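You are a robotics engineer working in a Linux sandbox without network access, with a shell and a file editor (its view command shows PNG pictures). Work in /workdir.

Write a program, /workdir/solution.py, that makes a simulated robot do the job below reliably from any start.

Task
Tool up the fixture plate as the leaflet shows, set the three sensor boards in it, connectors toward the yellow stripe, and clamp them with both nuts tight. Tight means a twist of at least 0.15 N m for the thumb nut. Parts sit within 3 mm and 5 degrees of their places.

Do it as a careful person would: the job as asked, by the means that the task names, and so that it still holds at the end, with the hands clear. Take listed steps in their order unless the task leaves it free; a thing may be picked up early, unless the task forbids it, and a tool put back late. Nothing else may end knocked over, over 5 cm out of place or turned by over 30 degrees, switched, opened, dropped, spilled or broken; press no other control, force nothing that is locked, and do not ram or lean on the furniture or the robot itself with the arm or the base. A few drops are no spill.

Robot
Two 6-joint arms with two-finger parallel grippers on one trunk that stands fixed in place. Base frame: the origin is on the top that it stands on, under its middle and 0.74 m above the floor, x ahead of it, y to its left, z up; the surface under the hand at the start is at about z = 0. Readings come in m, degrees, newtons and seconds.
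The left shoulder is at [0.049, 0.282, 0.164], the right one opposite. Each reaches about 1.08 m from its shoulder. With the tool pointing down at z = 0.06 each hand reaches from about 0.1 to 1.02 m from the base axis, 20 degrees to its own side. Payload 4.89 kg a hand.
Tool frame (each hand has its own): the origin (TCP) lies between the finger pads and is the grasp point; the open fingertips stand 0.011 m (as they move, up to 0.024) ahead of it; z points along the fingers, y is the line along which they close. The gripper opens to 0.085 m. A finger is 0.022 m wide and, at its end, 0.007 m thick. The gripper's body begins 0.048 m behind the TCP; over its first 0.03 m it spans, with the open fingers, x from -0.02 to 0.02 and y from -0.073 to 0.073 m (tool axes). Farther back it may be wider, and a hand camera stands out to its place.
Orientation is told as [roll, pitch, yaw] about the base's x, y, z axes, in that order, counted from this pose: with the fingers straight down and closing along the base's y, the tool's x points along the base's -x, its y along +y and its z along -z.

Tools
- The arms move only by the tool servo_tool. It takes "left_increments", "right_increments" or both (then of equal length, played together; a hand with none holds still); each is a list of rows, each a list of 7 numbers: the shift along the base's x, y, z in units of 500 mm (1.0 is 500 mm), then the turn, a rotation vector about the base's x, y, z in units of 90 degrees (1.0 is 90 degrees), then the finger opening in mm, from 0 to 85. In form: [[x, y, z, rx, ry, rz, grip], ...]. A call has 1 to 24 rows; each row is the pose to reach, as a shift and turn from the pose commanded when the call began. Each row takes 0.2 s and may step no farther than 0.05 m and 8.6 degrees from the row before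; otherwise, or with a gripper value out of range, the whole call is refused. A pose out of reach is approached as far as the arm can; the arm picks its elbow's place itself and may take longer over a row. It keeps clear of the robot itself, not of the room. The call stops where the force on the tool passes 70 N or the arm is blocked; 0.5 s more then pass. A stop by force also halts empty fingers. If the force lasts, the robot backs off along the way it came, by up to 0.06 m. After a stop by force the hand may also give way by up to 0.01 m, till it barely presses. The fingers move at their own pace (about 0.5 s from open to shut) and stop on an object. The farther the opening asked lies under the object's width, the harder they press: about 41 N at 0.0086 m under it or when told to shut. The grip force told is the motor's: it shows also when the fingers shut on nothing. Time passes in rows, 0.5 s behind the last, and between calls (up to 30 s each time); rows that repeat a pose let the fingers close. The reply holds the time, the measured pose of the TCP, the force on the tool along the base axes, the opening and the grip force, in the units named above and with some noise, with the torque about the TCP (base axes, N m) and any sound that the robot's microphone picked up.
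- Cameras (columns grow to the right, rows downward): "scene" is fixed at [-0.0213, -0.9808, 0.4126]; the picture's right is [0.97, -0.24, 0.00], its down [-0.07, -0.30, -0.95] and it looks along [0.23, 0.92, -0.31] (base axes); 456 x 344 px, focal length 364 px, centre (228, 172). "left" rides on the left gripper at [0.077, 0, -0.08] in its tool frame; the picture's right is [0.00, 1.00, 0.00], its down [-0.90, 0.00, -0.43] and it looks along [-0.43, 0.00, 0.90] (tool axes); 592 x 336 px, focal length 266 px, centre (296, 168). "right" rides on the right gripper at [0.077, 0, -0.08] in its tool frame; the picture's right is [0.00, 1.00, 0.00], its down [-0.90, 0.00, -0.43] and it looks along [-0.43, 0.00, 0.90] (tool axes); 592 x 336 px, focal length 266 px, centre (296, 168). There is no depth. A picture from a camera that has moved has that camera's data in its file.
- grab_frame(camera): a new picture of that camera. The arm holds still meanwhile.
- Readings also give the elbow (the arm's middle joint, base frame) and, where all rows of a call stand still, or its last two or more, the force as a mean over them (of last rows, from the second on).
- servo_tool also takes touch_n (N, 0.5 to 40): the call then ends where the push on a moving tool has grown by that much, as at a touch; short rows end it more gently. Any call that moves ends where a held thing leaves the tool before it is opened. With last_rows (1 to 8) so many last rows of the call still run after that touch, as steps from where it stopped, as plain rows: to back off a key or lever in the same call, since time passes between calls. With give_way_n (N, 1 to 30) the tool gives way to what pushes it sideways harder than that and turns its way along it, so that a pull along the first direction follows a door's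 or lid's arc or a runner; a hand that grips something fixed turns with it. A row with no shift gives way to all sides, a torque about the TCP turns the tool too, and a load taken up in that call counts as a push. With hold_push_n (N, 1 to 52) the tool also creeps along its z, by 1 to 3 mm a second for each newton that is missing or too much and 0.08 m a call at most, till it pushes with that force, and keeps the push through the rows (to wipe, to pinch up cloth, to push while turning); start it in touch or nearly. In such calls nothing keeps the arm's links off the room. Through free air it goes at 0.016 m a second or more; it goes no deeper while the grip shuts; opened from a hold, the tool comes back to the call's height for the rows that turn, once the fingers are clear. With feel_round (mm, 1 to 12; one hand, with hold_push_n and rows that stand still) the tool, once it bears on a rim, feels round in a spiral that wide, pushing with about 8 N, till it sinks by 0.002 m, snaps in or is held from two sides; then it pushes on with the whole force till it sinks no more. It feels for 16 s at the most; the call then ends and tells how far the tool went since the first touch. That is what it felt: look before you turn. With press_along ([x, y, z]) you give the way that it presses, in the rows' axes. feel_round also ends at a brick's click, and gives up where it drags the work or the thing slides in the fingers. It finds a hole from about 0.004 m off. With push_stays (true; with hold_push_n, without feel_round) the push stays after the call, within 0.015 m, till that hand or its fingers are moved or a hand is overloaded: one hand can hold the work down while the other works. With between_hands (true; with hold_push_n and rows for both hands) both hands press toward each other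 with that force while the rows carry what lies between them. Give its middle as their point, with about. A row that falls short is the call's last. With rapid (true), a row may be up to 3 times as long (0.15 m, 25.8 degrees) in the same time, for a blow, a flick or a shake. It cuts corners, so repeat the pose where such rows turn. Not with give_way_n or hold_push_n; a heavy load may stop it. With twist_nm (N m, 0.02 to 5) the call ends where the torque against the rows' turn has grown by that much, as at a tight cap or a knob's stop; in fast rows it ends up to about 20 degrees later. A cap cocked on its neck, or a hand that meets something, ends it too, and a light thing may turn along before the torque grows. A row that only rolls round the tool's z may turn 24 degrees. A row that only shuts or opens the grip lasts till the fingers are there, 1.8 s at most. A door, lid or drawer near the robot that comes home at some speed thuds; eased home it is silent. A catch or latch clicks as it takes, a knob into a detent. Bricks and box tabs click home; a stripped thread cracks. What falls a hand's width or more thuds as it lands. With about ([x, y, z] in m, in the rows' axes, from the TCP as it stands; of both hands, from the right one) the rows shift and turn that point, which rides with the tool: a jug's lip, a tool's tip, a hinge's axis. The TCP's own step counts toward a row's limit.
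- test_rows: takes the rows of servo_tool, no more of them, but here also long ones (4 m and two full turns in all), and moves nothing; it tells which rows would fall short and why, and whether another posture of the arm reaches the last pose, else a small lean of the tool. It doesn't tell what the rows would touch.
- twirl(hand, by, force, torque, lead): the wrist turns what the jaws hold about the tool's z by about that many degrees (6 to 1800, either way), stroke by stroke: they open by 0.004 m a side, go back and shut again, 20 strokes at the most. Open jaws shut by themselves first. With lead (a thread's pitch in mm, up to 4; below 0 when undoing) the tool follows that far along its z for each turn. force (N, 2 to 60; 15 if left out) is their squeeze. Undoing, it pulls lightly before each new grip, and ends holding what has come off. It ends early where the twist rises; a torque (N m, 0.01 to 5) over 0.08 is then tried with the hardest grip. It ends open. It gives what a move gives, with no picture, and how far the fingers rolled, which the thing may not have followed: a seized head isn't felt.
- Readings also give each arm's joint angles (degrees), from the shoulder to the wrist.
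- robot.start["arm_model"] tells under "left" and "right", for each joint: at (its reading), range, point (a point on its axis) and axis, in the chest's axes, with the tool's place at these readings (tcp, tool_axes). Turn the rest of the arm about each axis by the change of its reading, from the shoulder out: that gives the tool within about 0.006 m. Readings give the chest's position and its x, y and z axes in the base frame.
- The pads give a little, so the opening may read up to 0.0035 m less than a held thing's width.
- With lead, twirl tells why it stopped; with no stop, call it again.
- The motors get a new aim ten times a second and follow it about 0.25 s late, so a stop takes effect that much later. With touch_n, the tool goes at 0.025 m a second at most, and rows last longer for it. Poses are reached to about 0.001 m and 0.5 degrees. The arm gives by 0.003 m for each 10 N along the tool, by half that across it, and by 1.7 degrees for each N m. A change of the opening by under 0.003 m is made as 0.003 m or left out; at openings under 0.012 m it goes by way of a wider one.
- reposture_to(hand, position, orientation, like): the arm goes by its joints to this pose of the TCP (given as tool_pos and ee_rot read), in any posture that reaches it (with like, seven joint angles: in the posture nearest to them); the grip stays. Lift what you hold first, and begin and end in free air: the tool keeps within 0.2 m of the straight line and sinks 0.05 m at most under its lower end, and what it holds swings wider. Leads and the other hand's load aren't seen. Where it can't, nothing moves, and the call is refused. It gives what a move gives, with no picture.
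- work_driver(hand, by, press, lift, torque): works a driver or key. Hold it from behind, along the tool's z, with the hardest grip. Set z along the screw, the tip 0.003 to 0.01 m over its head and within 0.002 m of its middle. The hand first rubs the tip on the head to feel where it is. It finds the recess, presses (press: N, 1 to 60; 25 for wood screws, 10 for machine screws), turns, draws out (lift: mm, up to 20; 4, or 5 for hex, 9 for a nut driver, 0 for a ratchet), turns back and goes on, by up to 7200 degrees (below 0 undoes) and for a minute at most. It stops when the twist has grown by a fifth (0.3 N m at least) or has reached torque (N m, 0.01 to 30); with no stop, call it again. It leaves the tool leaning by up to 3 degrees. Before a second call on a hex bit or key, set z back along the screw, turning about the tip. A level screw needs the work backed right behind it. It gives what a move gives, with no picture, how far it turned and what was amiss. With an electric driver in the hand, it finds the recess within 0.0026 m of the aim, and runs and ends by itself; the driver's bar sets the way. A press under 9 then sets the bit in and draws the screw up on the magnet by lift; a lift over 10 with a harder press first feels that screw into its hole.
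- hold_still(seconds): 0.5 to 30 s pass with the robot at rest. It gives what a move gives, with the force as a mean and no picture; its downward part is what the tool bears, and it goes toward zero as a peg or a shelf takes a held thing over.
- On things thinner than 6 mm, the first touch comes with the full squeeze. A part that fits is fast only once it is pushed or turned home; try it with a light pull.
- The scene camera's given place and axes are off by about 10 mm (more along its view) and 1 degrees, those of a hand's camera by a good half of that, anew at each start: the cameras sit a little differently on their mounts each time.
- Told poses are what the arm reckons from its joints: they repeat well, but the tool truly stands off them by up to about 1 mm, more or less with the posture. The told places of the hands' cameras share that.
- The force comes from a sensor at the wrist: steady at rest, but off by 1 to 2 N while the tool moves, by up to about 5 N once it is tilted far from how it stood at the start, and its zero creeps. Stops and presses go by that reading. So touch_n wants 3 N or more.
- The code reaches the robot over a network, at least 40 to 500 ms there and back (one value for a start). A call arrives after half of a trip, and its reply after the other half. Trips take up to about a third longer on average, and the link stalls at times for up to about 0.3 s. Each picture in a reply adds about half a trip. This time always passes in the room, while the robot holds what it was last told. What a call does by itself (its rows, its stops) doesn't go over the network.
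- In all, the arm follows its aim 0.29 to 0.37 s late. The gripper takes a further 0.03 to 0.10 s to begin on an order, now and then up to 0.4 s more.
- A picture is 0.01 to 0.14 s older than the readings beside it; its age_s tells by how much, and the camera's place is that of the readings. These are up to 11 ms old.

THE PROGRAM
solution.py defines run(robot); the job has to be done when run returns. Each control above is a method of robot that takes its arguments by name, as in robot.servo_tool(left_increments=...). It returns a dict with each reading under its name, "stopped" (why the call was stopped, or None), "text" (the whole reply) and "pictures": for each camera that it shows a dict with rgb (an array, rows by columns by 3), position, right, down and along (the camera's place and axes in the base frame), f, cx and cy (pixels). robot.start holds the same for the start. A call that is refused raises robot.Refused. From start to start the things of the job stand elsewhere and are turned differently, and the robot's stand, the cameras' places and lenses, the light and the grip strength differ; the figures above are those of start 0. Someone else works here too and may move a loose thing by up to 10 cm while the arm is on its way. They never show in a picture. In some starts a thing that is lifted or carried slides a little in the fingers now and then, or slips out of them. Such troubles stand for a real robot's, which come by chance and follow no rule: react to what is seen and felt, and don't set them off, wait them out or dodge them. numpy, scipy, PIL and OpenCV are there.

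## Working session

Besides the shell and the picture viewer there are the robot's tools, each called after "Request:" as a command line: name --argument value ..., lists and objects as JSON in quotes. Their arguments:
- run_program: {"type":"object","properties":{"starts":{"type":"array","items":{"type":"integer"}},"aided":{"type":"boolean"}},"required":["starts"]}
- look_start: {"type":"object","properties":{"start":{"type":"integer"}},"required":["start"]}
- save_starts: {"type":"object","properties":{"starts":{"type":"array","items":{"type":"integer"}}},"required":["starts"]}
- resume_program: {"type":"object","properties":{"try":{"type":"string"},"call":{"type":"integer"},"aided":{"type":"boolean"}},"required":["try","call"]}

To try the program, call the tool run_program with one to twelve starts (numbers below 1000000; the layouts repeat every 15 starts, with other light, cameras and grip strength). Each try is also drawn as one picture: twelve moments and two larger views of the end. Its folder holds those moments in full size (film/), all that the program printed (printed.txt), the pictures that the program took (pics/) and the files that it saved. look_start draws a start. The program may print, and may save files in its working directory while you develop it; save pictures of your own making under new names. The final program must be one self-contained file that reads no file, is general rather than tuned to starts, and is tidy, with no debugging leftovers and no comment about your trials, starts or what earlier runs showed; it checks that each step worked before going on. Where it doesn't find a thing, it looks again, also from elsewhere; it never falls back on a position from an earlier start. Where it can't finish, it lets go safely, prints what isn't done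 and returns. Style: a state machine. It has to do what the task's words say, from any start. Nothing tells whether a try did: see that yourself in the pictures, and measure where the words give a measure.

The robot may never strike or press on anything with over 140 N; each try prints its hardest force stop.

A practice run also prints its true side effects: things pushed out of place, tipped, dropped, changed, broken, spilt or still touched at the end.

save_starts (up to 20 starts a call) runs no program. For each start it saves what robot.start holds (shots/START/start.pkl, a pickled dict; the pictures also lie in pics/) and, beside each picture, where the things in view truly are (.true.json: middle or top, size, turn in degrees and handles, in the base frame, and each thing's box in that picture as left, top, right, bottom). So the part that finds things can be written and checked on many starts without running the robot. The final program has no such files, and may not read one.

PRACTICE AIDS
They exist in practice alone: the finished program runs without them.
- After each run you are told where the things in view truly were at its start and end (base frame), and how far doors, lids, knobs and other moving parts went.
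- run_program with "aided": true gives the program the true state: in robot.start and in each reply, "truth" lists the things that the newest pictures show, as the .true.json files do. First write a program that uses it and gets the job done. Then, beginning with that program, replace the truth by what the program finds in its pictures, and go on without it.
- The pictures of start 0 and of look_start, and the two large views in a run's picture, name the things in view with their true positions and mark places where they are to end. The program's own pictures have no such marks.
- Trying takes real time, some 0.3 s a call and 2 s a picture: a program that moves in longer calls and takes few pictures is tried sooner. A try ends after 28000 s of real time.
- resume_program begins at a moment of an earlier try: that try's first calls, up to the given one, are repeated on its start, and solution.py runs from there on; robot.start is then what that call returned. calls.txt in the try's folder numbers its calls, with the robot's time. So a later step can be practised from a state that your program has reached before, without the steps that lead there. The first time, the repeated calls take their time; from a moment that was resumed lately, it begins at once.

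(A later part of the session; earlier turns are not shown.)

```bash
cd /workdir && cat src/d_view.py src/e_arm.py
```

```text
# --------------------------------------------------------------------------------------
# Pictures, and fitting shapes to them
# --------------------------------------------------------------------------------------

class View:
    """A hand camera's picture with the pose and the opening that the hand had."""

    TABLE_TONE = np.float32([0.75, 1.0, 1.23])

    def __init__(self, picture, arm, tool, gap, robot_bulk=None):
        self.rgb = np.asarray(picture["rgb"])
        self.smooth = cv2.GaussianBlur(self.rgb.astype(np.float32), (0, 0), 0.6)
        self.focal, self.centre = picture["f"], np.array([picture["cx"], picture["cy"]]) - 0.5
        self.arm, self.tool, self.robot_bulk = arm, tool, robot_bulk
        self.fingers = finger_shape(round(gap / MM))
        some = self.smooth[::4, ::4].reshape(-1, 3)
        bluish = some[(some[:, 2] > 1.12 * some[:, 0]) & (some[:, 2] > 50)]
        if len(bluish) > 0.15 * len(some):
            arm.table_colour = np.median(bluish, axis=0)
        self.balance = self.TABLE_TONE / arm.table_colour

    def colours(self):
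        """Masks of the colours of the table and of the parts, judged against the table's tone."""
        red, green, blue = np.moveaxis(self.smooth * self.balance + 0.02, 2, 0)
        table = ((blue > 1.30 * red) & (green > 0.42) & (blue > 1.06 * green)
                 & (np.abs(green ** 2 / (red * blue) - 1.08) < 0.2))
        masks = {"table": table,
                 "red": (red > 1.55 * green) & (red > 1.5 * blue) & (red > 0.2),
                 "yellow": (red > 1.7 * blue) & (green > 1.45 * blue) & (red > 0.95 * green) & (red < 1.5 * green) & (red > 0.45),
                 "green": (green > 1.15 * red) & (green > 1.12 * blue) & (green > 0.2)}
        plain = ~(table | masks["red"] | masks["yellow"] | masks["green"])
        masks["pale"], masks["dark"] = plain & (green > 0.85), plain & (green <= 0.85)
        return {name: mask & self.open for name, mask in masks.items()}

    def open(self):
        """The mask of the pixels that neither the fingers nor the arms cover."""
        mask = np.ones(self.rgb.shape[:2], np.uint8)
        for low, high in self.fingers.boxes[:-1]:
            corners = self.project(apply(self.tool, Shape.corners(low, high)))[0]
            cv2.fillConvexPoly(mask, cv2.convexHull(corners.round().astype(np.int32)), 0)
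        if self.robot_bulk is not None:
            centres, radii = self.robot_bulk
            for pixel, depth, radius in zip(*self.project(centres), radii):
                if depth > 1.5 * radius and np.abs(pixel).max() < 1000:
                    cv2.circle(mask, pixel.round().astype(int).tolist(), round(1.15 * radius * self.focal / depth), 0, -1)
        return mask.astype(bool)

    def covered(self, plate):
        """The mask of the pixels that show the plate."""
        mask, (low, high) = np.zeros(self.rgb.shape[:2], np.uint8), PLATE.boxes[0]
        points = apply(plate, Shape.corners(low - 0.002, high + 0.001, 12))
        pixels, depth = self.project(points)
        if (depth > 0.02).any():
            cv2.fillConvexPoly(mask, cv2.convexHull(pixels[depth > 0.02].round().astype(np.int32)), 1)
        return mask.astype(bool)

    @property
    def camera(self):
        return self.tool @ self.arm.mount

    def slopes(self):
        return [cv2.Sobel(self.smooth, cv2.CV_32F, 1 - k, k, ksize=3) / 8 for k in (0, 1)]

    def crests(self):
        return cv2.morphologyEx(self.smooth @ np.float32(BRIGHTER), cv2.MORPH_TOPHAT, np.ones((5, 5))) / 2

    def project(self, points):
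        """Pixels and depths of points."""
        local = apply(inverse(self.camera), points)
        depth = np.maximum(local[..., 2], 1e-4)
        return local[..., :2] / depth[..., None] * self.focal + self.centre, depth

    def on_level(self, pixels, height):
        """Where the sight lines through pixels meet a level plane."""
        camera, pixels = self.camera, np.asarray(pixels, float)
        rays = np.concatenate([(pixels - self.centre) / self.focal, np.ones(pixels.shape[:-1] + (1,))], axis=-1)
        rays = rays @ camera[:3, :3].T
        return camera[:3, 3] + rays * ((height - camera[2, 3]) / np.minimum(rays[..., 2], -1e-3))[..., None]

    def onto_grid(self, image, origin, cell, size, height):
        """The image laid onto a level grid whose rows run along x and whose columns run along y."""
        lens = np.array([[self.focal, 0, self.centre[0]], [0, self.focal, self.centre[1]], [0, 0, 1]])
        plane = np.array([[0, cell, origin[0]], [cell, 0, origin[1]], [0, 0, height], [0, 0, 1]])
        homography = lens @ (inverse(self.camera) @ plane)[:3]
        grid = cv2.warpPerspective(image, homography, size[::-1], flags=cv2.INTER_LINEAR | cv2.WARP_INVERSE_MAP)
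        across, down, corner = homography[2].astype(np.float32)
        behind = across * np.arange(size[1], dtype=np.float32) < -(down * np.arange(size[0], dtype=np.float32) + corner)[:, None]
        grid[behind] = 0
        return grid

    def within(self, pixels, border=3.0):
        size = np.array(self.rgb.shape[1::-1])
        return ((pixels >= border) & (pixels <= size - 1 - border)).all(axis=-1)

    def shows(self, points, others=()):
        """Which points lie in the picture, behind neither a finger nor one of the other things."""
        seen = self.within(self.project(points)[0])
        for shape, frame in ((self.fingers, self.tool), *others):
            back = inverse(frame)
            seen &= ~shape.hides(apply(back, self.camera[:3, 3]), apply(back, points))
        return seen

    def sample(self, pixels, image=None):
        pixels = np.asarray(pixels, np.float32)
        return cv2.remap(self.smooth if image is None else image, pixels[..., 0], pixels[..., 1],
                         cv2.INTER_LINEAR if image is not None else cv2.INTER_CUBIC, borderMode=cv2.BORDER_REPLICATE)


def edge_response(slopes, cues):
    """How well colour slopes across an edge agree with its cue."""
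    cued, light = (slopes * cues).sum(axis=-1), np.abs(slopes @ BRIGHTER)
    by_hue = cued + np.clip(3 * cued, 0.0, light)
    unknown = light + 0.5 * np.abs(slopes @ OFF_GREY)
    return np.select([~cues.any(axis=-1), np.abs(cues.sum(axis=-1)) < 0.1], [unknown, by_hue], cued)


def edges_in_view(view, shape, frame, others=()):
    """A shape's edge points that a picture shows, their pixels and their outward normals."""
    eye = view.camera[:3, 3]
    edges, outward = shape.edges_from(apply(inverse(frame), eye))
    points, outward = apply(frame, edges[:, :3]), outward @ frame[:3, :3].T
    pixels, depth = view.project(points)
    margin, lift = outward * (depth * 2.5 / view.focal)[:, None], unit(eye - points) * MM
    seen = view.shows(points + margin + lift, others) & view.shows(points - margin + lift, others)
    return edges[seen], pixels[seen], unit(view.project(points[seen] + 1e-4 * outward[seen])[0] - pixels[seen])


def slide(views, shape, frame, reach, others=(), most=100):
    """Slides a shape over its level by up to reach to where its edges fit the pictures best.

    Returns a score from 0 to 1 and the pose.
    """
    step = max(min(view.project(frame[:3, 3])[1] / view.focal for view in views), reach / 30)
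    shifts = np.arange(-math.ceil(reach / step), math.ceil(reach / step) + 1, dtype=np.float32) * step
    scores, total = np.zeros((len(shifts), len(shifts))), 3.0
    for view in views:
        edges, pixels, normals = edges_in_view(view, shape, frame, others)
        if len(edges) < 4:
            continue
        some = np.unique(np.linspace(0, len(edges) - 1, most).round().astype(int))
        edges, pixels, normals = edges[some], pixels[some, None, None], normals[some].astype(np.float32)
        by_x, by_y = [(view.project(apply(frame, edges[:, :3]) + MM * axis)[0][:, None, None] - pixels) / MM for axis in np.eye(3)[:2]]
        places = (pixels + by_x * shifts[:, None, None] + by_y * shifts[:, None]).reshape(len(edges), -1, 2)
        slopes = sum(view.sample(places, view.slopes[k]) * normals[:, k, None, None] for k in (0, 1))
        response = edge_response(slopes, edges[:, None, 9:12].astype(np.float32))
        ridge = edges[:, 12] == Shape.RIDGE
        if ridge.any():
            response[ridge] = view.sample(places[ridge], view.crests)
        scores += (edges[:, 13] @ np.tanh(np.maximum(response, 0.0) / 15.0)).reshape(scores.shape)
        total += edges[:, 13].sum()
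    row, column = np.unravel_index(scores.argmax(), scores.shape)
    return float(scores.max() / total), pose((shifts[row], shifts[column], 0.0)) @ frame


class Matches:
    """A shape's edge points, each with the strongest fitting edge in a picture near it."""

    STEP = 0.25

    def __init__(self, view, shape, frame, width, others=()):
        self.view = view
        self.edges, pixels, self.normals = edges_in_view(view, shape, frame, others)
        self.found, self.strength = pixels, np.zeros(len(pixels))
        if len(pixels):
            self._search(pixels, width)

    def _search(self, pixels, width):
        pad = 8
        offsets = np.arange(-round(width / self.STEP) - pad, round(width / self.STEP) + pad + 1) * self.STEP
        profile = self.view.sample(pixels[:, None] + self.normals[:, None] * offsets[None, :, None])
        slopes = (profile[:, pad + 2:2 - pad] - profile[:, pad - 2:-pad - 2]) / (4 * self.STEP)
        crests = (2 * profile[:, pad:-pad] - profile[:, 2 * pad - 1:-1] - profile[:, 1:1 - 2 * pad]) @ BRIGHTER / 4
        response = np.where(self.edges[:, 12:13] == Shape.RIDGE, crests,
                            edge_response(slopes, self.edges[:, None, 9:12]))
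        offsets, middle = offsets[pad:-pad], response[:, 1:-1]
        peaks = np.where((middle >= response[:, :-2]) & (middle > response[:, 2:]), middle, 0.0)
        best = (peaks * (1 - 0.5 * (offsets[1:-1] / width) ** 2)).argmax(axis=1)
        rows = np.arange(len(best))
        a, b, c = response[rows, best], response[rows, best + 1], response[rows, best + 2]
        offset = offsets[best + 1] + self.STEP * np.clip(0.5 * (a - c) / np.minimum(a - 2 * b + c, -1e-6), -1, 1)
        self.found, self.strength = pixels + self.normals * offset[:, None], np.maximum(peaks[rows, best], 0.0)

    def errors(self, frame):
        """Pixel errors of the edge points, and their derivatives by a nudge of the pose."""
        points, camera = apply(frame, self.edges[:, :3]), self.view.camera
        pixels, depth = self.view.project(points)
        plane = (pixels - self.view.centre) / self.view.focal
        slope = np.column_stack([self.normals, -(self.normals * plane).sum(axis=1)])
        slope = slope @ camera[:3, :3].T * (self.view.focal / depth)[:, None]
        errors = ((pixels - self.found) * self.normals).sum(axis=1)
        return errors, np.hstack([slope, np.cross(points - frame[:3, 3], slope)])

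    def trust(self, errors, scale):
        return np.clip((self.strength - 2.0) / 5.0, 0.0, 1.0) / (1 + (errors / scale) ** 2) ** 2


class Fit:
    """A shape's pose refined on pictures.

    frame is the pose, information what the pictures tell about it, support the share of the
    edge points in sight that found their edge and count the number that did.
    """

    PIXEL_NOISE = 0.6

    def __init__(self, shape, start, views, deviation, widths=(6, 4, 2.5, 2), others=(), expected=None):
        expected = start if expected is None else expected
        prior, frame = np.diag(1 / np.asarray(deviation) ** 2), start
        for width in widths:
            self.matches = [Matches(view, shape, frame, width, others) for view in views]
            weights = np.concatenate([m.edges[:, 13] for m in self.matches])
            for scale in (width, width / 2, width / 2.5):
                results = [m.errors(frame) for m in self.matches]
                errors, slopes = np.concatenate([r[0] for r in results]), np.vstack([r[1] for r in results])
                trust = np.concatenate([m.trust(r[0], scale) for m, r in zip(self.matches, results)])
                weighted = slopes.T * trust * weights / self.PIXEL_NOISE ** 2
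                self.information = weighted @ slopes
                pull = weighted @ errors + prior @ difference(frame, expected)
                frame = nudged(frame, -np.linalg.solve(self.information + prior, pull))
        self.frame = frame
        self.hits = np.concatenate([m.trust(m.errors(frame)[0], 1.5) for m in self.matches])
        self.edges = np.vstack([m.edges for m in self.matches])
        self.count = float(self.hits.sum())
        self.support = float(self.hits @ weights / max(weights.sum(), 1.0))
        self.deviation = np.sqrt(np.diag(np.linalg.inv(self.information + prior)))


def calibrate(arm, views, plate):
    """Finds how the camera sits on the hand from views of the plate; returns the plate's pose.

    Returns None if too few of the views show the plate.
    """
    nominal = arm.mount
    reading_noise = np.diag(spread(0.25 * MM, 0.07) ** 2)
    prior = np.concatenate([spread(6 * MM, 0.6), spread((0.1, 0.1, 0.4 * MM), 0.06, 30.0)])
    state = np.zeros(12)
    for reach, depths, fewest in ((0.030, (-0.015, -0.005, 0.005, 0.015), 2), (0.010, (0.0,), 3), (0.004, (0.0,), 4)):
        sightings = []
        for view in views:
            starts = [pose(depth * view.camera[:3, 2]) @ nudged(plate, state[6:]) for depth in depths]
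            start = max((slide([view], PLATE, start, reach) for start in starts), key=lambda found: found[0])[1]
            fit = Fit(PLATE, start, [view], spread(10 * MM, 0.5, 3.0), (8, 6, 4, 3, 2))
            if fit.support > 0.65 and fit.count > 60:
                noise = np.linalg.inv(fit.information + np.eye(6)) + reading_noise
                sightings.append((view, inverse(view.camera) @ fit.frame, np.linalg.cholesky(np.linalg.inv(noise)).T))
        if len(sightings) < fewest:
            arm.mount = nominal
            return None

        def errors(x):
            mount, place = nudged(nominal, x[:6]), nudged(plate, x[6:])
            return np.concatenate([w @ difference(v.tool @ mount @ seen, place) for v, seen, w in sightings] + [x / prior])

        weights = np.ones(6 * len(sightings) + 12)
        for _ in range(6):
            now = errors(state)
            slopes = np.column_stack([(errors(state + 1e-6 * e) - now) / 1e-6 for e in np.eye(12)])
            state = state - np.linalg.lstsq(slopes * weights[:, None], now * weights, rcond=None)[0]
            misfits = np.linalg.norm(errors(state)[:-12].reshape(-1, 6), axis=1)
            weights[:-12] = np.repeat(1 / np.maximum(1.0, misfits / 5), 6)
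        arm.mount = nudged(nominal, state[:6])
    return nudged(plate, state[6:])



# --------------------------------------------------------------------------------------
# Moving a hand
# --------------------------------------------------------------------------------------

def straight(start, target, stride, twist=7.5):
    """Poses from start (left out) to target, at most stride and twist apart."""
    step = difference(target, start)
    count = max(1, math.ceil(np.linalg.norm(step[:3]) / stride), math.ceil(angle_between(target, start) / twist))
    return [nudged(start, step * (k + 1) / count) for k in range(count)]


class Arm:
    """One arm: its latest readings, and the pose that it was last told to hold (its aim)."""

    ROWS = 20

    def __init__(self, robot, side):
        self.robot, self.side = robot, side
        self.sign = 1.0 if side == "left" else -1.0
        self.kinematics = Kinematics(robot.start, side)
        self.note(robot.start)
        self.opening = min(self.gap, 0.085)
        picture = robot.start["pictures"][side]
        axes = Rotation.from_matrix(np.column_stack([picture[k] for k in ("right", "down", "along")]))
        self.mount = inverse(self.tool) @ pose(picture["position"], axes.as_matrix())
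        self.table_colour = np.median(np.reshape(picture["rgb"], (-1, 3)), axis=0).astype(np.float32) + 1.0
        self.other = None

    def note(self, reply):
        """Takes the readings from a reply; the aim is then taken to be the measured pose."""
        def reading(name):
            return np.array(reply[f"{self.side}_{name}"], float)

        lean = Rotation.from_euler("xyz", reading("ee_rot"), degrees=True).as_matrix()
        self.tool = pose(reading("tool_pos"), lean) @ DOWN
        self.angles = np.delete(reading("joint angles"), 2)
        self.force, self.torque = reading("ft_force"), reading("ft_torque")
        self.gap, self.squeeze = float(reading("finger_gap")), float(reading("grasp_force"))
        self.stopped = reply.get("stopped") or next((key for key in reply if "out of reach" in key), None)
        self.aim, self.doubt = self.tool, 1.0
        return reply

    def rows(self, targets):
        steps = np.array([difference(target, self.aim) for target in targets])
        for before, step in zip(steps, steps[1:]):
            other_way = step[3:] - 2 * math.pi * unit(step[3:])
            if np.linalg.norm(other_way - before[3:]) < np.linalg.norm(step[3:] - before[3:]):
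                step[3:] = other_way
        steps *= [2.0] * 3 + [2 / math.pi] * 3
        return {f"{self.side}_increments": [step.tolist() + [self.opening / MM] for step in steps]}

    def reaches(self, targets):
        """Whether the robot says that it can pass through the poses."""
        some = np.unique(np.linspace(0, len(targets) - 1, 24).round().astype(int))
        try:
            reply = self.robot.test_rows(**self.rows([targets[k] for k in some]))
        except self.robot.Refused:
            return False
        return not any("fall short" in key for key in reply)

    def follow(self, targets, **options):
        """Goes through poses that lie a row apart; returns False if a call was stopped."""
        for first in range(0, len(targets), self.ROWS):
            batch, start, doubt = targets[first:first + self.ROWS], self.aim, self.doubt
            self.note(self.robot.servo_tool(**self.rows(batch), **options))
            if self.stopped and "touch_n" in options:
                way = difference(batch[-1], start)
                share = difference(self.tool, start)[:3] @ way[:3] / max(way[:3] @ way[:3], 1e-12)
                self.aim = nudged(start, share * way)
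            elif not self.stopped and "hold_push_n" not in options:
                free = not options and distance(batch[-1], start) > 5 * MM
                gain = doubt / (doubt + 1.0) if free else 0.0
                self.aim = nudged(batch[-1], gain * difference(self.tool, batch[-1]))
                self.doubt = doubt * (1.0 - gain) + 0.01
            if self.stopped:
                return False
        return True

    def move(self, target, stride=0.03, **options):
        return self.follow(straight(self.aim, target, stride), **options)

    def grip(self, opening):
        self.opening = float(np.clip(opening, 0.0, 0.085))
        return self.follow([self.aim])

    def bulk(self):
        centres, radii, links = self.kinematics.balls(self.angles)
        return centres[0], radii, links

    def look(self):
        picture = self.robot.grab_frame(camera=self.side)["pictures"][self.side]
        centres, radii, links = self.bulk()
        far_centres, far_radii, _ = self.other.bulk()
        bulk = np.vstack([centres[links < 4], far_centres]), np.concatenate([radii[links < 4], far_radii])
        return View(picture, self, self.tool, self.gap, bulk)

    def viewing(self, point, reach, yaw, pitch, row=0.12):
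        """The tool pose that has a point at that reach from the camera, above the picture's middle."""
        tool = hand_pose((0, 0, 0), yaw, pitch)
        return pose(np.asarray(point) - apply(tool @ self.mount, reach * unit([0.0, -row, 1.0]))) @ tool
```

```bash
cd /workdir && cat src/f_terrain.py src/g_route.py src/h_find.py
```

```text
# --------------------------------------------------------------------------------------
# What stands on the table
# --------------------------------------------------------------------------------------

CELL, GRID_ORIGIN, GRID_SIZE = 0.002, np.array([-0.2, -1.0]), (600, 1000)


def cells_of(points):
    index = np.rint((points[..., :2] - GRID_ORIGIN) / CELL).astype(int)
    return np.clip(index[..., 0], 0, GRID_SIZE[0] - 1), np.clip(index[..., 1], 0, GRID_SIZE[1] - 1)


def disc(radius):
    steps = np.arange(-math.floor(radius), math.floor(radius) + 1)
    return (np.hypot(steps[:, None], steps) <= radius).astype(np.uint8)


class Terrain:
    """The space over the table; it counts as taken until the table has been seen through it."""

    LEVELS = np.array([3, 7, 11, 15, 19, 23, 28, 34, 43, 50, 60, 75, 90, 110, 130, 160, 190, 220, 250]) * MM
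    TALLEST = 0.29

    def __init__(self):
        self.free = np.zeros((len(self.LEVELS),) + GRID_SIZE, bool)
        self.bare, self.seen = np.zeros((2,) + GRID_SIZE, np.int32)

    def carve(self, views, plate):
        def on_grid(view, mask, level):
            return view.onto_grid(mask, GRID_ORIGIN, CELL, GRID_SIZE, level) > 160

        def shrunk(mask):
            return cv2.erode(mask.astype(np.uint8) * 255, disc(1.0))

        for view in views:
            self.bare += on_grid(view, shrunk(view.colours["table"]), 0.0)
            self.seen += on_grid(view, shrunk(view.open & ~view.covered(plate)), 0.0)
        floor = self.floor()
        for view in views:
            pixels = np.stack(np.meshgrid(*map(np.arange, view.rgb.shape[1::-1])), axis=-1)
            table = view.colours["table"] & floor[cells_of(view.on_level(pixels, 0.0))]
            masks = shrunk(table), shrunk(table | (view.covered(plate) & view.open))
            for free, level in zip(self.free, self.LEVELS):
                if level < view.camera[2, 3] - 0.03:
                    free |= on_grid(view, masks[int(level > PLATE_TOP)], level)

    def floor(self):
        return (self.bare >= 3) | (self.bare > 0.3 * self.seen)

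    def heights(self, known):
        """The heights of all things but those under the mask known.

        Pictures from above leave the space over a thing unseen, so a thing of modest size is
        taken to be as high as its rim.
        """
        heights = np.full(GRID_SIZE, self.TALLEST, np.float32)
        for free, level in zip(self.free[::-1], np.append(0.0, self.LEVELS[1:])[::-1]):
            heights[free] = level
        inward = cv2.distanceTransform((heights > 0).astype(np.uint8), cv2.DIST_L2, 3)
        unknown = cv2.morphologyEx(((heights > 0) & ~known).astype(np.uint8), cv2.MORPH_OPEN, disc(2.0))
        heights[unknown == 0] = 0.0
        count, labels, sizes, _ = cv2.connectedComponentsWithStats(unknown)
        beside_known = set(labels[cv2.dilate(known.astype(np.uint8), disc(2.0)) > 0])
        for label, (left, top, width, length, area) in list(enumerate(sizes))[1:]:
            box = np.s_[top:top + length, left:left + width]
            own, depth = labels[box] == label, inward[box]
            if area * CELL ** 2 < 0.0015 and label in beside_known:
                heights[box][own] = 0.0
            elif area * CELL ** 2 < 0.04:
                rim = heights[box][own & (np.abs(depth - min(7.0, depth[own].max())) < 1.0)]
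                heights[box][own] = np.percentile(rim if len(rim) else heights[box][own], 35) + 0.003
        return heights


def stamp(heights, shape, frame):
    """Raises a map of heights to the top of a shape."""
    points = apply(frame, shape.skin(0.0014))
    np.maximum.at(heights, cells_of(points), points[:, 2])


def footprint(things, margin):
    """The mask of the cells within the margin of any of the (shape, pose) pairs."""
    mask = np.zeros(GRID_SIZE, np.uint8)
    for shape, frame in things:
        rows, columns = cells_of(apply(frame, shape.skin(0.02)))
        cv2.fillConvexPoly(mask, cv2.convexHull(np.column_stack([columns, rows]).astype(np.int32)), 1)
    return cv2.dilate(mask, disc(margin / CELL)).astype(bool)


class Relief:
    """A map of heights that points of the robot can be checked against."""

    def __init__(self, heights):
        self.heights, self.grown = heights, {}

    def clears(self, points, margin, above=None):
        """For rows of points: whether all keep the margin sideways, and that much above."""
        if margin not in self.grown:
            self.grown[margin] = cv2.dilate(self.heights, disc(margin / CELL))
        return (points[..., 2] - self.grown[margin][cells_of(points)] >= (margin if above is None else above)).all(axis=-1)


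# --------------------------------------------------------------------------------------
# Ways through free air
# --------------------------------------------------------------------------------------

MAST = np.array([(0.0, 0.0, z) for z in np.arange(0.0, 0.21, 0.04)] + [(-0.02, 0.0, 0.26), (-0.04, 0.0, 0.32)])
LEAST_ROOM, AMPLE_ROOM, WAY_MARGIN = 0.025, 0.07, 0.012


def carried(tools, points):
    """Points in the tool's axes, taken to each of the tool poses."""
    tools = np.asarray(tools)
    return points @ tools[:, :3, :3].transpose(0, 2, 1) + tools[:, None, :3, 3]


def room_for(arm, tools, relief):
    """How far the arm stays from the robot's own bulk in the poses; 0 if it cannot take them."""
    angles = [arm.kinematics.joints(tool) for tool in tools]
    if any(q is None for q in angles):
        return 0.0
    centres, radii, links = arm.kinematics.balls(angles)

    def gap(own, places, sizes):
        apart = np.linalg.norm(centres[:, own, None] - places[..., None, :, :], axis=-1)
        return (apart - radii[own, None] - sizes).min()

    wrist = (links == 4) | (links == 5)
    if not relief.clears(centres[:, wrist] - 0.03 * UP, 0.04, 0.02).all():
        return 0.0
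    return min(gap(links >= 4, centres[:, links <= 2], radii[links <= 2]),
               gap(links == 7, centres[:, links == 3], radii[links == 3]) + 0.01,
               gap(links >= 2, *arm.other.bulk()[:2]) + 0.005,
               gap(links >= 3, MAST, 0.0),
               LEAST_ROOM + 0.004 * (158.0 - np.array(angles)[:, 2].max()))


def hand_clears(tools, opening, relief, margin, above=None, load=None):
    """For each pose: whether the hand, and the points of what it holds, keep clear of the relief."""
    fingers = finger_shape(round(opening / MM)).skin(0.004 if margin < 0.005 else 0.008)
    points = fingers if load is None else np.vstack([fingers, load])
    return (relief.clears(carried(tools, points), margin, above)
            & relief.clears(carried(tools, PALM.skin(0.012)), max(margin, WAY_MARGIN)))


def sweep(arm, start, goal):
    """Poses along which the joints turn evenly while the height changes evenly, or None."""
    first, last = arm.kinematics.joints(start), arm.kinematics.joints(goal)
    if first is None or last is None:
        return None
    count = 2 + math.ceil(max(np.abs(last - first).max() / 4.0, distance(start, goal) / 0.015))
    tools = arm.kinematics.tools(np.linspace(first, last, count))
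    tools[:, 2, 3] = np.linspace(start[2, 3], goal[2, 3], count)
    tools[0], tools[-1] = start, goal
    return list(tools)


def routes(arm, start, goal, opening, relief, load=None):
    """Yields clear ways from start to goal, the lowest first, each with its room and as legs."""
    def climb(tool, height):
        return straight(tool, raised(tool, max(0.0, height - tool[2, 3])), 0.015)

    home = hand_pose((0.36, 0.12 * arm.sign, 0.0))
    for by_home, height in itertools.product((False, True), np.arange(0.04, 0.42, 0.01)):
        if height < min(start[2, 3], goal[2, 3]) - 0.01 or (by_home and height < 0.14):
            continue
        up, down, middle = climb(start, height), climb(goal, height), raised(home, height)
        choices = [(up, down), ([start], [goal]), ([start], down), (up, [goal])] if by_home else [(up, down)]
        for up, down in choices:
            stops = [up[-1], middle, down[-1]] if by_home else [up[-1], down[-1]]
            if not hand_clears(stops, opening, relief, WAY_MARGIN, load=load).all():
                continue
            across = [sweep(arm, a, b) for a, b in zip(stops, stops[1:])]
            if all(leg is not None and hand_clears(leg, opening, relief, WAY_MARGIN, load=load).all() for leg in across):
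                legs = [up, *across, down[::-1] + [goal]]
                room = room_for(arm, [tool for leg in legs for tool in leg[::2]], relief)
                if room >= LEAST_ROOM:
                    yield room, legs


def rows_along(start, legs, stride):
    """The legs thinned out to rows, with a pause at each corner."""
    rows = [start]
    for leg in legs:
        if distance(leg[-1], rows[-1]) < MM and angle_between(leg[-1], rows[-1]) < 1.0 and leg is not legs[-1]:
            continue
        if len(rows) > 1:
            rows.append(rows[-1])
        for tool, following in zip(leg, leg[1:] + [None]):
            if following is None or distance(following, rows[-1]) > stride or angle_between(following, rows[-1]) > 7.5:
                rows += straight(rows[-1], tool, stride)
    return rows[1:]


def travel(arm, goal, relief, load=None):
    """Takes the hand to a pose; returns False if there is no way or the move was stopped."""
    for room, legs in itertools.islice(routes(arm, arm.aim, goal, max(arm.gap, arm.opening), relief, load), 8):
        rows = rows_along(arm.aim, legs, 0.045 if load is None else 0.03)
        if room >= AMPLE_ROOM or arm.reaches(rows):
            return arm.follow(rows + [goal])
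    return False


# --------------------------------------------------------------------------------------
# Finding the plate and the parts
# --------------------------------------------------------------------------------------

GREY = ("pale", "dark")
COLOURS = {"pin": GREY, "block": ("red",), "board": ("green",), "sleeve": ("yellow",), "bar": ("dark",), "nut": GREY}
OUTLINES = {"pin": (0.014,), "block": (0.026, 0.060), "board": (0.080, 0.050), "sleeve": (0.018,),
            "bar": (0.022, 0.302), "nut": (0.025,)}
LEVELS = {"pin": 0.020, "block": 0.012, "board": 0.010, "sleeve": 0.012, "bar": 0.009, "nut": 0.016}
ROUND = ("pin", "sleeve", "nut")


def find_plate(views):
    """The plate's rough pose from its yellow stripe and its edges, or None."""
    best = None
    for view in views:
        mask = cv2.morphologyEx(view.colours["yellow"].astype(np.uint8), cv2.MORPH_CLOSE, disc(2))
        for contour in cv2.findContours(mask, cv2.RETR_EXTERNAL, cv2.CHAIN_APPROX_NONE)[0]:
            middle, sides, angle = cv2.minAreaRect(view.on_level(contour[:, 0], PLATE_TOP)[:, :2].astype(np.float32) / MM)
            if not (195 < max(sides) < 240 and 10 < min(sides) < 30):
                continue
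            for flip in (0, 180):
                yaw = angle + flip + (90 if sides[0] > sides[1] else 0)
                start = flat(middle[0] * MM, middle[1] * MM, PLATE_TOP, yaw) @ flat(-0.0785, 0)
                fit = Fit(PLATE, slide([view], PLATE, start, 0.010)[1], [view], spread(10 * MM, 0.5, 3.0), (8, 6, 4, 3, 2))
                if fit.support > 0.6 and (best is None or fit.count > best.count):
                    best = fit
    return None if best is None else levelled(best.frame, PLATE_TOP)


def levelled(frame, height):
    return flat(frame[0, 3], frame[1, 3], height, yaw_of(frame))


def colour_share(views, colours, level, plate, origin, size):
    """For each cell of a level grid: the share of the pictures that show one of the colours there."""
    hits, seen = np.zeros(size, np.float32), np.full(size, 0.2, np.float32)
    for view in views:
        usable = view.open & ~view.covered(plate) if level < PLATE_TOP else view.open
        mask = np.any([view.colours[name] for name in colours], axis=0) & usable
        hits += view.onto_grid(mask.astype(np.float32), origin, CELL, size, level)
        seen += view.onto_grid(usable.astype(np.float32), origin, CELL, size, level)
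    return hits / seen


@functools.lru_cache(maxsize=None)
def stencils(outline):
    """Pairs of a yaw and a filter that answers to a patch of that outline with a bare border."""
    reach = math.ceil((math.hypot(*outline) / 2 + 0.012) / CELL)
    x, y = np.mgrid[-reach:reach + 1, -reach:reach + 1] * CELL
    result = []
    for yaw in [0.0] if len(outline) == 1 else np.arange(0.0, 180.0, 3.0 if max(outline) > 0.1 else 15.0):
        c, s = math.cos(math.radians(yaw)), math.sin(math.radians(yaw))
        outside = (np.hypot(x, y) - outline[0] / 2 if len(outline) == 1 else
                   np.maximum(np.abs(c * x + s * y) - outline[0] / 2, np.abs(c * y - s * x) - outline[1] / 2))
        inner, border = outside < 0.0, (outside > 0.003) & (outside < 0.011)
        result.append((yaw, np.float32(inner / inner.sum() - border / border.sum())))
    return result


def patches(share, outline, origin, most):
    """The best places for an outline on a map of shares, as (response, x, y, yaw)."""
    yaws, filters = zip(*stencils(outline))
    responses = np.array([cv2.filter2D(share, -1, f, borderType=cv2.BORDER_CONSTANT) for f in filters])
    best, found = responses.max(axis=0), []
    while len(found) < most and best.max() > 0.2:
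        row, column = np.unravel_index(best.argmax(), best.shape)
        found.append((float(best[row, column]), *(origin + CELL * np.array([row, column])), yaws[responses[:, row, column].argmax()]))
        cv2.circle(best, (int(column), int(row)), round(max(0.012, 0.45 * max(outline)) / CELL), 0.0, -1)
    return found


def best_views(views, kind, frame, others, most):
    """The nearest pictures in which a part of that kind shows at that pose."""
    points, ranked = apply(frame, SHAPES[kind].skin(0.02)), []
    for view in views:
        seen = view.shows(points, others)
        if seen.mean() > 0.4:
            columns, rows = view.project(points[seen])[0].round().astype(int).T
            if view.open[rows, columns].mean() > 0.8:
                ranked.append((view.project(frame[:3, 3])[1] / seen.mean(), view))
    return [view for _, view in sorted(ranked, key=lambda pair: pair[0])[:most]]


def freedom(kind, shift):
    """How far a loose part may lie from a guess of its pose. Only boards lie on other things."""
    if kind == "board":
        return spread((shift, shift, 0.008), 8.0, 8.0)
    return spread((shift, shift, 0.1 * MM), 0.05, 0.05 if kind in ROUND else 6.0)


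def identify(views, kind, x, y, yaw, others):
    """The best fit of an upright part to a patch of its colour, or None."""
    shape = SHAPES[kind]
    views = best_views(views, kind, flat(x, y, 0.0, yaw), others, 5)
    if not views:
        return None
    turns = {"block": (-5, 3, 175, 183), "board": (-5, 3, 175, 183), "bar": (-1, 1)}.get(kind, (0,))
    leans = ((0.0, 0), (0.009, 0), (0.018, 0), (0.018, 15), (0.018, -15)) if kind == "board" else ((0.0, 0),)
    starts = [flat(x, y, height, yaw + more) @ turn("y", lean) for more in turns for height, lean in leans]
    ranked = sorted((slide(views[:4], shape, start, 0.009, others, 60) for start in starts), key=lambda found: -found[0])
    return settle(kind, [start for _, start in ranked[:4]], views, freedom(kind, 0.004), others)


def settle(kind, starts, views, deviation, others):
    """The best of the fits from several starts; a board's printed lines call for more starts."""
    def best_from(frames):
        return max((Fit(SHAPES[kind], frame, views, deviation, (4, 3, 2, 1.5), others) for frame in frames),
                   key=lambda fit: fit.support)

    best = best_from(starts)
    if kind == "board" and best.support > 0.35:
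        best = best_from([best.frame @ flat(x * 0.004, y * 0.004, 0.0, 3 * yaw)
                          for x, y, yaw in np.vstack([np.zeros(3), np.eye(3), -np.eye(3)])])
    return best


def find_parts(views, kinds, plate, known, origin=GRID_ORIGIN, size=GRID_SIZE):
    """Upright parts on the table beside the known things, as (score, kind, fit), the best first."""
    found = []
    for kind, count in kinds.items():
        share = colour_share(views, COLOURS[kind], LEVELS[kind], plate, origin, size)
        for response, x, y, yaw in patches(np.minimum(1.0, share * (1.7 if kind == "board" else 1.0)), OUTLINES[kind], origin, count + 2):
            fit = identify(views, kind, x, y, yaw, [(PLATE, plate)])
            if fit is not None:
                found.append((response * fit.support, kind, fit))
    kept, taken = [], list(known)
    for score, kind, fit in sorted(found, key=lambda entry: -entry[0] - 0.1 * (entry[1] not in ROUND)):
        middle = apply(fit.frame, [(0.0, 0.0, 0.012 if kind in ROUND else 0.001)])
        if not any(shape.contains(apply(inverse(frame), middle), 0.004)[0] for shape, frame in taken):
            kept.append((score, kind, fit))
            taken.append((SHAPES[kind], fit.frame))
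    return kept
```

```bash
cd /workdir && cat src/i_world.py src/j_plan.py dev/p.py dev/a.py
```

```text
# --------------------------------------------------------------------------------------
# The parts, their seats and the ways to grip them
# --------------------------------------------------------------------------------------

class Seat:
    """A part's place in the plate's axes; the part begins to engage entry above it."""

    def __init__(self, kind, place, entry):
        self.kind, self.place, self.entry = kind, place, entry
        self.part, self.tight = None, False


def leaflet_steps():
    """The seats in the order of the leaflet."""
    return ([Seat("pin", flat(0, y, -PEG), PEG) for y in SLOTS]
            + [Seat("block", flat(side * 0.0475, y, 0, 90 + 90 * side), DOWEL_HEIGHT) for y in SLOTS for side in (-1, 1)]
            + [Seat("board", flat(0, y, LEDGE), 0.007) for y in SLOTS]
            + [Seat("sleeve", flat(0, y), STUD_HEIGHT) for y in STUDS]
            + [Seat("bar", flat(0, 0, 0.016), STUD_HEIGHT - 0.019)]
            + [Seat("nut", flat(0, y, 0.031), 0.010) for y in STUDS])


class Part:
    def __init__(self, kind, frame):
        self.kind, self.shape, self.frame = kind, SHAPES[kind], frame
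        self.seat, self.inspected = None, False

    @property
    def upward(self):
        """The part's own axis that points up the most."""
        axis = np.abs(self.frame[2, :3]).argmax()
        return tuple(int(v) for v in np.eye(3)[axis] * np.sign(self.frame[2, axis]))

    @property
    def up(self):
        return self.frame[:3, :3] @ self.upward

    @property
    def middle(self):
        corners = self.shape.skin(0.02)
        return apply(self.frame, (corners.min(axis=0) + corners.max(axis=0)) / 2)


UPRIGHT = (0, 0, 1)


@functools.lru_cache(maxsize=None)
def stance(kind, upward):
    """The pose of a part that lies over the origin with that axis of its own pointing up."""
    lean = {UPRIGHT: np.eye(4), (0, 0, -1): turn("y", 180), (1, 0, 0): turn("y", -90), (-1, 0, 0): turn("y", 90),
            (0, 1, 0): turn("x", 90), (0, -1, 0): turn("x", -90)}[upward]
    points = apply(lean, SHAPES[kind].skin(0.002))
    low, high = points.min(axis=0), points.max(axis=0)
    return pose((-(low[0] + high[0]) / 2, -(low[1] + high[1]) / 2, -low[2])) @ lean


def twins(kind, frame):
    """The poses in which a part looks as it does in this one."""
    step = 15 if kind in ROUND and abs(frame[2, 2]) > 0.7 else 180 if kind == "bar" else 360
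    return [frame @ turn("z", yaw) for yaw in range(0, 360, step)]


Grip = collections.namedtuple("Grip", "tool width cost")

# Where the fingertips go on an upright part, the hand's yaws, the width and a cost.
SEATING_HOLDS = {
    "pin": [((0, 0, 0.0115), (0,), 0.014, 0)],
    "block": [((0, 0, 0.003), (0, 180), 0.060, 0)] + [((0, y, 0.003), (90, 270), 0.026, 5 + abs(y) / MM) for y in (0, -0.012, 0.012)],
    "board": [((0.019, 0, 0.004), (0, 180), 0.032, 0)],
    "sleeve": [((0, 0, 0.004), (0,), 0.018, 0)],
    "bar": [((0, 0.034, 0.004), (90, 270), 0.022, 0)],
    "nut": [((0, 0, 0.009), (0,), 0.0252, 0)]}

# The middle between two faces that can be pinched, the yaw of a hand that does so, the width and a cost.
FACES = {
    "pin": [((0, 0, 0.017), 0, 0.014, 0)],
    "block": [((0, 0, 0.0105), 0, 0.060, 0)] + [((0, y, 0.007), 90, 0.026, abs(y) / MM) for y in (0, -0.018, 0.018)],
    "board": [((0.025, 0, 0.007), 0, 0.032, 0), ((0.025, 0, 0.007), 90, 0.011, 10), ((-0.022, -0.011, 0.006), 0, 0.008, 40),
              ((-0.022, -0.011, 0.006), 90, 0.008, 40)],
    "sleeve": [((0, 0, 0.0095), 0, 0.018, 0)],
    "bar": [((0, y, 0.009), 90, 0.022, abs(y) / MM) for y in (0, -0.03, 0.03, -0.06, 0.06)],
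    "nut": [((0, 0, 0.014), 0, 0.0252, 0)]}


def seating_grips(kind):
    """The grips from straight above with which a part can be put into its seat."""
    return [Grip(hand_pose(np.add(tips, (0, 0, fingertip(width))), yaw), width, cost)
            for tips, yaws, width, cost in SEATING_HOLDS[kind] for yaw in yaws]


@functools.lru_cache(maxsize=None)
def moving_grips(kind, before, after):
    """The grips with which a part can be taken from one stance and set down in another."""
    shape, grips = SHAPES[kind], []
    pad = np.array([(x, 0.0, -z) for x in np.arange(-0.010, 0.011, 0.002) for z in np.arange(0.001, 0.03, 0.002)])
    for middle, yaw, width, cost in FACES[kind]:
        fingers, tip = finger_shape(round(width / MM) + 6).skin(0.008), fingertip(width)
        for flip, pitch, aside in itertools.product((0, 180), range(-180, 180, 15), (0.0, -0.005, 0.005, -0.010, 0.010)):
            centred = hand_pose(middle, yaw + flip, pitch)
            leans = [tilt_of(stance(kind, upward) @ centred @ DOWN) for upward in (before, after)]
            if max(leans) > 61:
                continue
            for bite in np.arange(0.008, -0.009, -0.002):
                tool = centred @ pose((aside, 0.0, bite - tip))
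                points = apply(tool, fingers) + tool[:3, 2] * (tip - fingertip(width + 0.006))
                if (all(apply(stance(kind, upward), points)[:, 2].min() > 0.002 for upward in (before, after))
                        and not shape.contains(points, 0.0015).any()):
                    touching = [shape.contains(apply(tool, pad + (0, side * (width / 2 - 0.0012), tip))) for side in (-1, 1)]
                    on_axis = np.abs(apply(tool, pad + (0, 0, tip)) - middle).max(axis=1).min() < 0.003
                    area = min(map(np.sum, touching))
                    if area >= 6 and on_axis:
                        grips.append(Grip(tool, width, cost + 0.6 * max(leans) + 200 / area + abs(aside) / MM))
                    break
    return grips


class World:
    """What is known of the table: the plate, the parts, the seats and all that stands about."""

    def __init__(self, plate):
        self.plate, self.terrain = plate, Terrain()
        self.parts, self.seats = [], leaflet_steps()
        self.explained = np.zeros(GRID_SIZE, bool)
        self.scenery = None

    def learn(self, views=()):
        """Brings the scenery up to date; it leaves out every place where a part has been found."""
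        self.terrain.carve(views, self.plate)
        propped = [part for part in self.parts if part.kind == "board" and part.frame[2, 3] > 0.008]
        self.explained |= footprint(self.things(), 0.005) | footprint([(part.shape, part.frame) for part in propped], 0.016)
        self.scenery = self.terrain.heights(self.explained)
        stamp(self.scenery, PLATE, self.plate)

    def things(self, *without):
        return [(PLATE, self.plate)] + [(part.shape, part.frame) for part in self.parts if part not in without]

    def relief(self, *without, lowest=0.0):
        heights = np.maximum(self.scenery, np.float32(lowest))
        for shape, frame in self.things(*without)[1:]:
            stamp(heights, shape, frame)
        return Relief(heights)

    def loose(self, kind=None):
        return [part for part in self.parts if part.seat is None and kind in (None, part.kind)]

    def open_seats(self, kind=None):
        return [seat for seat in self.seats if seat.part is None and kind in (None, seat.kind)]


# --------------------------------------------------------------------------------------
# Choosing a hand, a grip and a goal
# --------------------------------------------------------------------------------------

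HOVER = 0.05
# The play of each open finger, the room that it keeps to other things, and a cost.
CLEARANCES = ((0.005, 0.006, 0), (0.004, 0.004, 15), (0.003, 0.002, 40))

Pick = collections.namedtuple("Pick", "arm part frame grip opening way_out cost")
Goal = collections.namedtuple("Goal", "frame seat opening cost")


def clearances(tools, width, relief):
    """For each pose of the hand: the widest opening that is clear, or 0, and its cost."""
    tools = np.asarray(tools)
    openings, costs, left = np.zeros(len(tools)), np.zeros(len(tools)), np.arange(len(tools))
    for play, margin, cost in reversed(CLEARANCES):
        if len(left):
            left = left[hand_clears(tools[left], width + 2 * play, relief, margin, 0.001)]
            openings[left], costs[left] = width + 2 * play, cost
    return openings, costs


def tightness(arm, tools, relief):
    """A cost that grows as the arm comes near the robot's own bulk, or None if it comes too near."""
    room = room_for(arm, tools, relief)
    return None if room < LEAST_ROOM else 1.5 * max(0.0, AMPLE_ROOM - room) / MM


def cheapest_first(options, surcharge):
    """Yields options by their cost, with a surcharge that is worked out only as far as needed."""
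    queue = [(option.cost, number, False, option) for number, option in enumerate(options)]
    heapq.heapify(queue)
    while queue:
        cost, number, final, option = heapq.heappop(queue)
        if final:
            yield option._replace(cost=cost)
        elif (more := surcharge(option)) is not None:
            heapq.heappush(queue, (cost + more, number, True, option))


class Planner:
    """Plans the moving of one part. Poses that the robot has turned down are not planned again."""

    def __init__(self, world, part, refused, without=()):
        self.world, self.part, self.refused = world, part, refused
        self.relief = world.relief(part, *without)

    def allowed(self, arm, tool):
        return not any(arm is other and distance(tool, bad) < 0.012 and angle_between(tool, bad) < 10 for other, bad in self.refused)

    def ways_out(self):
        """Level shifts that free the part from under the plate's rim; none is needed mostly."""
        part, plate = self.part, self.world.plate
        points = apply(inverse(plate) @ part.frame, part.shape.skin(0.004))

        def free(shift, margin):
            return (np.abs((points + shift)[:, :2]) > np.add(PLATE_HALF, margin)).any(axis=1).all()

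        if points[:, 2].min() > -0.02 or free(np.zeros(3), 0.0015):
            return [np.zeros(3)]
        ways = []
        for yaw in range(0, 360, 30):
            shifts = (turn("z", yaw)[:3, 0] * length for length in np.arange(0.003, 0.06, 0.003))
            ways += [plate[:3, :3] @ shift for shift in itertools.islice((s for s in shifts if free(s, 0.004)), 1)]
        loose = Relief(np.where(footprint([(PLATE, plate)], 0.003), np.float32(0), self.relief.heights))
        inner = apply(part.frame, part.shape.skin(0.004))
        return sorted(ways, key=lambda way: np.linalg.norm(way) + 0.1 * (not loose.clears(inner + way + 0.002 * UP, 0.002, 0.0)))

    def picks(self, arms, grips):
        """Yields the ways to pick the part up, the best first."""
        part, ways, options = self.part, self.ways_out(), []
        skin = apply(inverse(self.world.plate) @ part.frame, part.shape.skin(0.02))
        for width in {grip.width for grip in grips}:
            pairs = [(frame, grip) for frame in twins(part.kind, part.frame) for grip in grips if grip.width == width]
            openings, costs = clearances([frame @ grip.tool for frame, grip in pairs], width, self.relief)
            options += [Pick(arm, part, frame, grip, opening, None, cost + grip.cost + 12 * rank)
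                        for (frame, grip), opening, cost in zip(pairs, openings, costs) if opening
                        for rank, arm in enumerate(arms)]

        def way_out(pick):
            tool = pick.frame @ pick.grip.tool
            return next((way for way in ways if hand_clears([pose(way) @ tool, pose(0.02 * part.up) @ tool], pick.grip.width,
                                                            self.relief, 0.002, 0.001).all()), None)

        def surcharge(pick):
            arm, tool = pick.arm, pick.frame @ pick.grip.tool
            hover = pose(HOVER * part.up) @ tool
            tight = tightness(arm, [tool, hover], self.relief) if self.allowed(arm, tool) else None
            if tight is None or way_out(pick) is None:
                return None
            hidden = PLATE.hides(apply(inverse(self.world.plate), (hover @ arm.mount)[:3, 3]), skin).mean()
            return tight + 80 * hidden + 0.04 * abs(arm.kinematics.joints(tool)[5] - arm.angles[5])

        return (pick._replace(way_out=way_out(pick)) for pick in cheapest_first(options, surcharge))

    def _goals(self, arm, grip, places, start):
        """The feasible ones of (pose, seat, cost) triples as goals, the best first."""
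        openings, costs = clearances([frame @ grip.tool for frame, _, _ in places], grip.width, self.relief) if places else ((), ())
        options = [Goal(frame, seat, opening, cost + more) for (frame, seat, cost), opening, more in zip(places, openings, costs) if opening]
        wrist = arm.kinematics.joints(start)

        def surcharge(goal):
            tool = goal.frame @ grip.tool
            tools = [tool, raised(tool, HOVER)]
            if goal.seat is not None and goal.seat.kind == "nut":
                tools += [tool @ turn("z", roll) for roll in range(-130, 131, 20)]
                if any(q is None or abs(q[5]) > 35 for q in [arm.kinematics.joints(tool)]):
                    return None
            tight = tightness(arm, tools, self.relief) if self.allowed(arm, tool) else None
            if tight is None or (goal.seat is not None and tight > 45):
                return None
            return tight + (0.0 if wrist is None else 0.04 * abs(arm.kinematics.joints(tool)[5] - wrist[5]))

        return cheapest_first(options, surcharge)

    def seats(self, arm, grip, start):
        """Yields the open seats that the arm can fill with that grip, the best first."""
        kind = self.part.kind
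        return self._goals(arm, grip, [(frame, seat, 2.0 * rank) for rank, seat in enumerate(self.world.open_seats(kind))
                                       for frame in twins(kind, self.world.plate @ seat.place)], start)

    @functools.lru_cache(maxsize=8)
    def bare_places(self, upward):
        """Poses on the bare table, with room all round and in reach of both hands, and their costs."""
        lying = stance(self.part.kind, upward)
        outline = apply(lying, self.part.shape.skin(0.008))[:, :2]
        room = cv2.distanceTransform((self.relief.heights == 0).astype(np.uint8), cv2.DIST_L2, 3) * CELL
        tall = cv2.distanceTransform((self.relief.heights < 0.07).astype(np.uint8), cv2.DIST_L2, 3) * CELL
        spots = np.array(list(itertools.product(np.arange(0.10, 0.56, 0.01), np.arange(-0.45, 0.451, 0.01))))
        from_bases = np.hypot(spots[:, 0] - 0.06, 0.42 - np.abs(spots[:, 1]))
        far = np.hypot(spots[:, 0] - 0.06, 0.42 + np.abs(spots[:, 1]))
        costs = (np.maximum(0.0, 0.33 - from_bases) + np.maximum(0.0, far - 0.80) + np.maximum(0.0, 0.12 - tall[cells_of(spots)])
                 + 0.02 * np.linalg.norm(spots - self.part.middle[:2], axis=1)) / MM
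        costs[np.linalg.norm(spots - self.part.middle[:2], axis=1) < 0.03] += 100
        places = []
        for yaw in range(0, 360, 15):
            least = room[cells_of(spots[:, None] + outline @ turn("z", yaw)[:2, :2].T)].min(axis=1)
            total = np.where(least > 0.012, costs + 2 * np.maximum(0.0, 0.04 - least) / MM, np.inf)
            for _ in range(4):
                best = total.argmin()
                if np.isfinite(total[best]):
                    places.append((flat(*spots[best], 0.0, yaw) @ lying, None, total[best]))
                    total[np.linalg.norm(spots - spots[best], axis=1) < 0.12] = np.inf
        return places

    def places_aside(self, arm, grip, start, upward):
        """Yields the places on the table where the arm can set the part down, the best first."""
        return self._goals(arm, grip, self.bare_places(upward), start)

    def _first(self, picks, goals_for):
        """The cheapest pair among the first picks that have a goal, or None."""
        pairs, barren = [], set()
        for pick in picks:
            if (pick.arm, id(pick.grip)) not in barren:
                goal = next(goals_for(pick.arm, pick.grip, pick.frame @ pick.grip.tool), None)
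                if goal is None:
                    barren.add((pick.arm, id(pick.grip)))
                else:
                    pairs.append((pick.cost + goal.cost, pick, goal))
            if len(pairs) >= 6 or len(barren) > 40 or (pairs and pick.cost > min(pair[0] for pair in pairs)):
                break
        return min(pairs, key=lambda pair: pair[0], default=None)

    def to_seat(self, arms):
        """A plan (cost, pick, goal) that takes the part straight to a seat, or None."""
        if self.part.upward != UPRIGHT:
            return None
        return self._first(self.picks(arms, seating_grips(self.part.kind)), self.seats)

    def aside(self, arms):
        """A plan that sets the part down where it is easy to take, upright or a step nearer to that."""
        kind, before = self.part.kind, self.part.upward
        for after in [(1, 0, 0), (-1, 0, 0)] if before == (0, 0, -1) else [UPRIGHT]:
            plan = self._first(self.picks(arms, moving_grips(kind, before, after)), functools.partial(self.places_aside, upward=after))
            if plan is not None:
                return plan
        return None
exec(open('/workdir/dev/env.py').read())
import os
WW=pickle.load(open('data/worlds.pkl','rb'))
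def world_of(L):
    arms,V,P,truth=layout(L); w=World(P); w.parts=[Part(k,f) for k,f in WW[L][1]]; w.learn(V); return arms,w
def desc(pick,goal):
    t=pick.frame@pick.grip.tool
    return '%s w%d o%d lean%d c%d+%d%s'%(pick.arm.side[0].upper(),pick.grip.width*1000,pick.opening*1000,tilt_of(t@DOWN),pick.cost,goal.cost,' out%d'%(np.linalg.norm(pick.way_out)*1000) if pick.way_out.any() else '')
for L in map(int,sys.argv[1:]):
    arms,w=world_of(L); A=[arms['left'],arms['right']]; t=time.time(); out=[]; n=0
    while w.open_seats() and n<30:
        n+=1; kind=w.open_seats()[0].kind
        plans=[p for p in (Planner(w,q,[]).to_seat(A) for q in w.loose(kind)) if p]
        if not plans: plans=[p for p in (Planner(w,q,[]).aside(A) for q in w.loose(kind)) if p]
        if not plans:
            out.append('FAIL %s %s'%(kind,[fmt(q.frame) for q in w.loose(kind)])); q=w.loose(kind)[0]; s=w.open_seats()[0]; q.frame=w.plate@s.place; q.seat=s; s.part=q; continue
        c,pick,goal=min(plans,key=lambda p:p[0]); q=pick.part
        if c>40 or goal.seat is None or pick.way_out.any(): out.append('%s(%.2f,%.2f) %s%s'%(kind,*q.frame[:2,3],desc(pick,goal),'' if goal.seat else ' ASIDE(%.2f,%.2f)'%tuple(goal.frame[:2,3])))
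        q.frame=goal.frame; q.seat=goal.seat; A.sort(key=lambda a:a is not pick.arm)
        if goal.seat: goal.seat.part=q
    print(L,'%.0fs'%(time.time()-t),'\n   '.join(out))
exec(open('/workdir/dev/env.py').read())
N={'pin':3,'block':6,'board':3,'sleeve':2,'bar':1,'nut':2}; ims=[]; out={}
for L in range(15):
    arms,V,P,truth=layout(L); t=time.time(); F=find_parts(V,N,P,[]); parts=[]; o=[]
    for kind in N:
        s=kind+':'; tr=[u for u in truth if KIND.get(u['name'])==kind]
        for k,(sc,_,f) in enumerate([e for e in F if e[1]==kind]):
            u=min(tr,key=lambda u:np.linalg.norm(f.frame[:2,3]-u['centre'][:2])); d,dy,dt=terr(kind,f.frame,u); d=np.linalg.norm(d)
            if k>=N[kind]-1 or d>3: s+=' %d'%(sc*100)+('X' if d>20 else '' if d<3 and abs(dy)<2 and abs(dt)<2.5 else '(%.0f,%.0f,%.0f)'%(d,dy,dt))
            if k<N[kind]: parts.append((kind,f.frame))
        o.append(s)
    T=Terrain()
    for v in V: T.carve(v,P)
    things=[(PLATE,P)]+[(SHAPES[k],f) for k,f in parts]
    H=T.heights(footprint(things,0.005)); out[L]=(P,parts,H.copy(),{s:a.mount for s,a in arms.items()})
    print(L,' | '.join(o),round(time.time()-t,1),np.unique((H*1000).round())[:0])
    for sh,f in things: stamp(H,sh,f)
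    ims.append(hmap(H)[50:500,110:900])
pickle.dump(out,open('data/worlds.pkl','wb'))
sheet(ims[:15],3,'dev/a.png',0.75)
```

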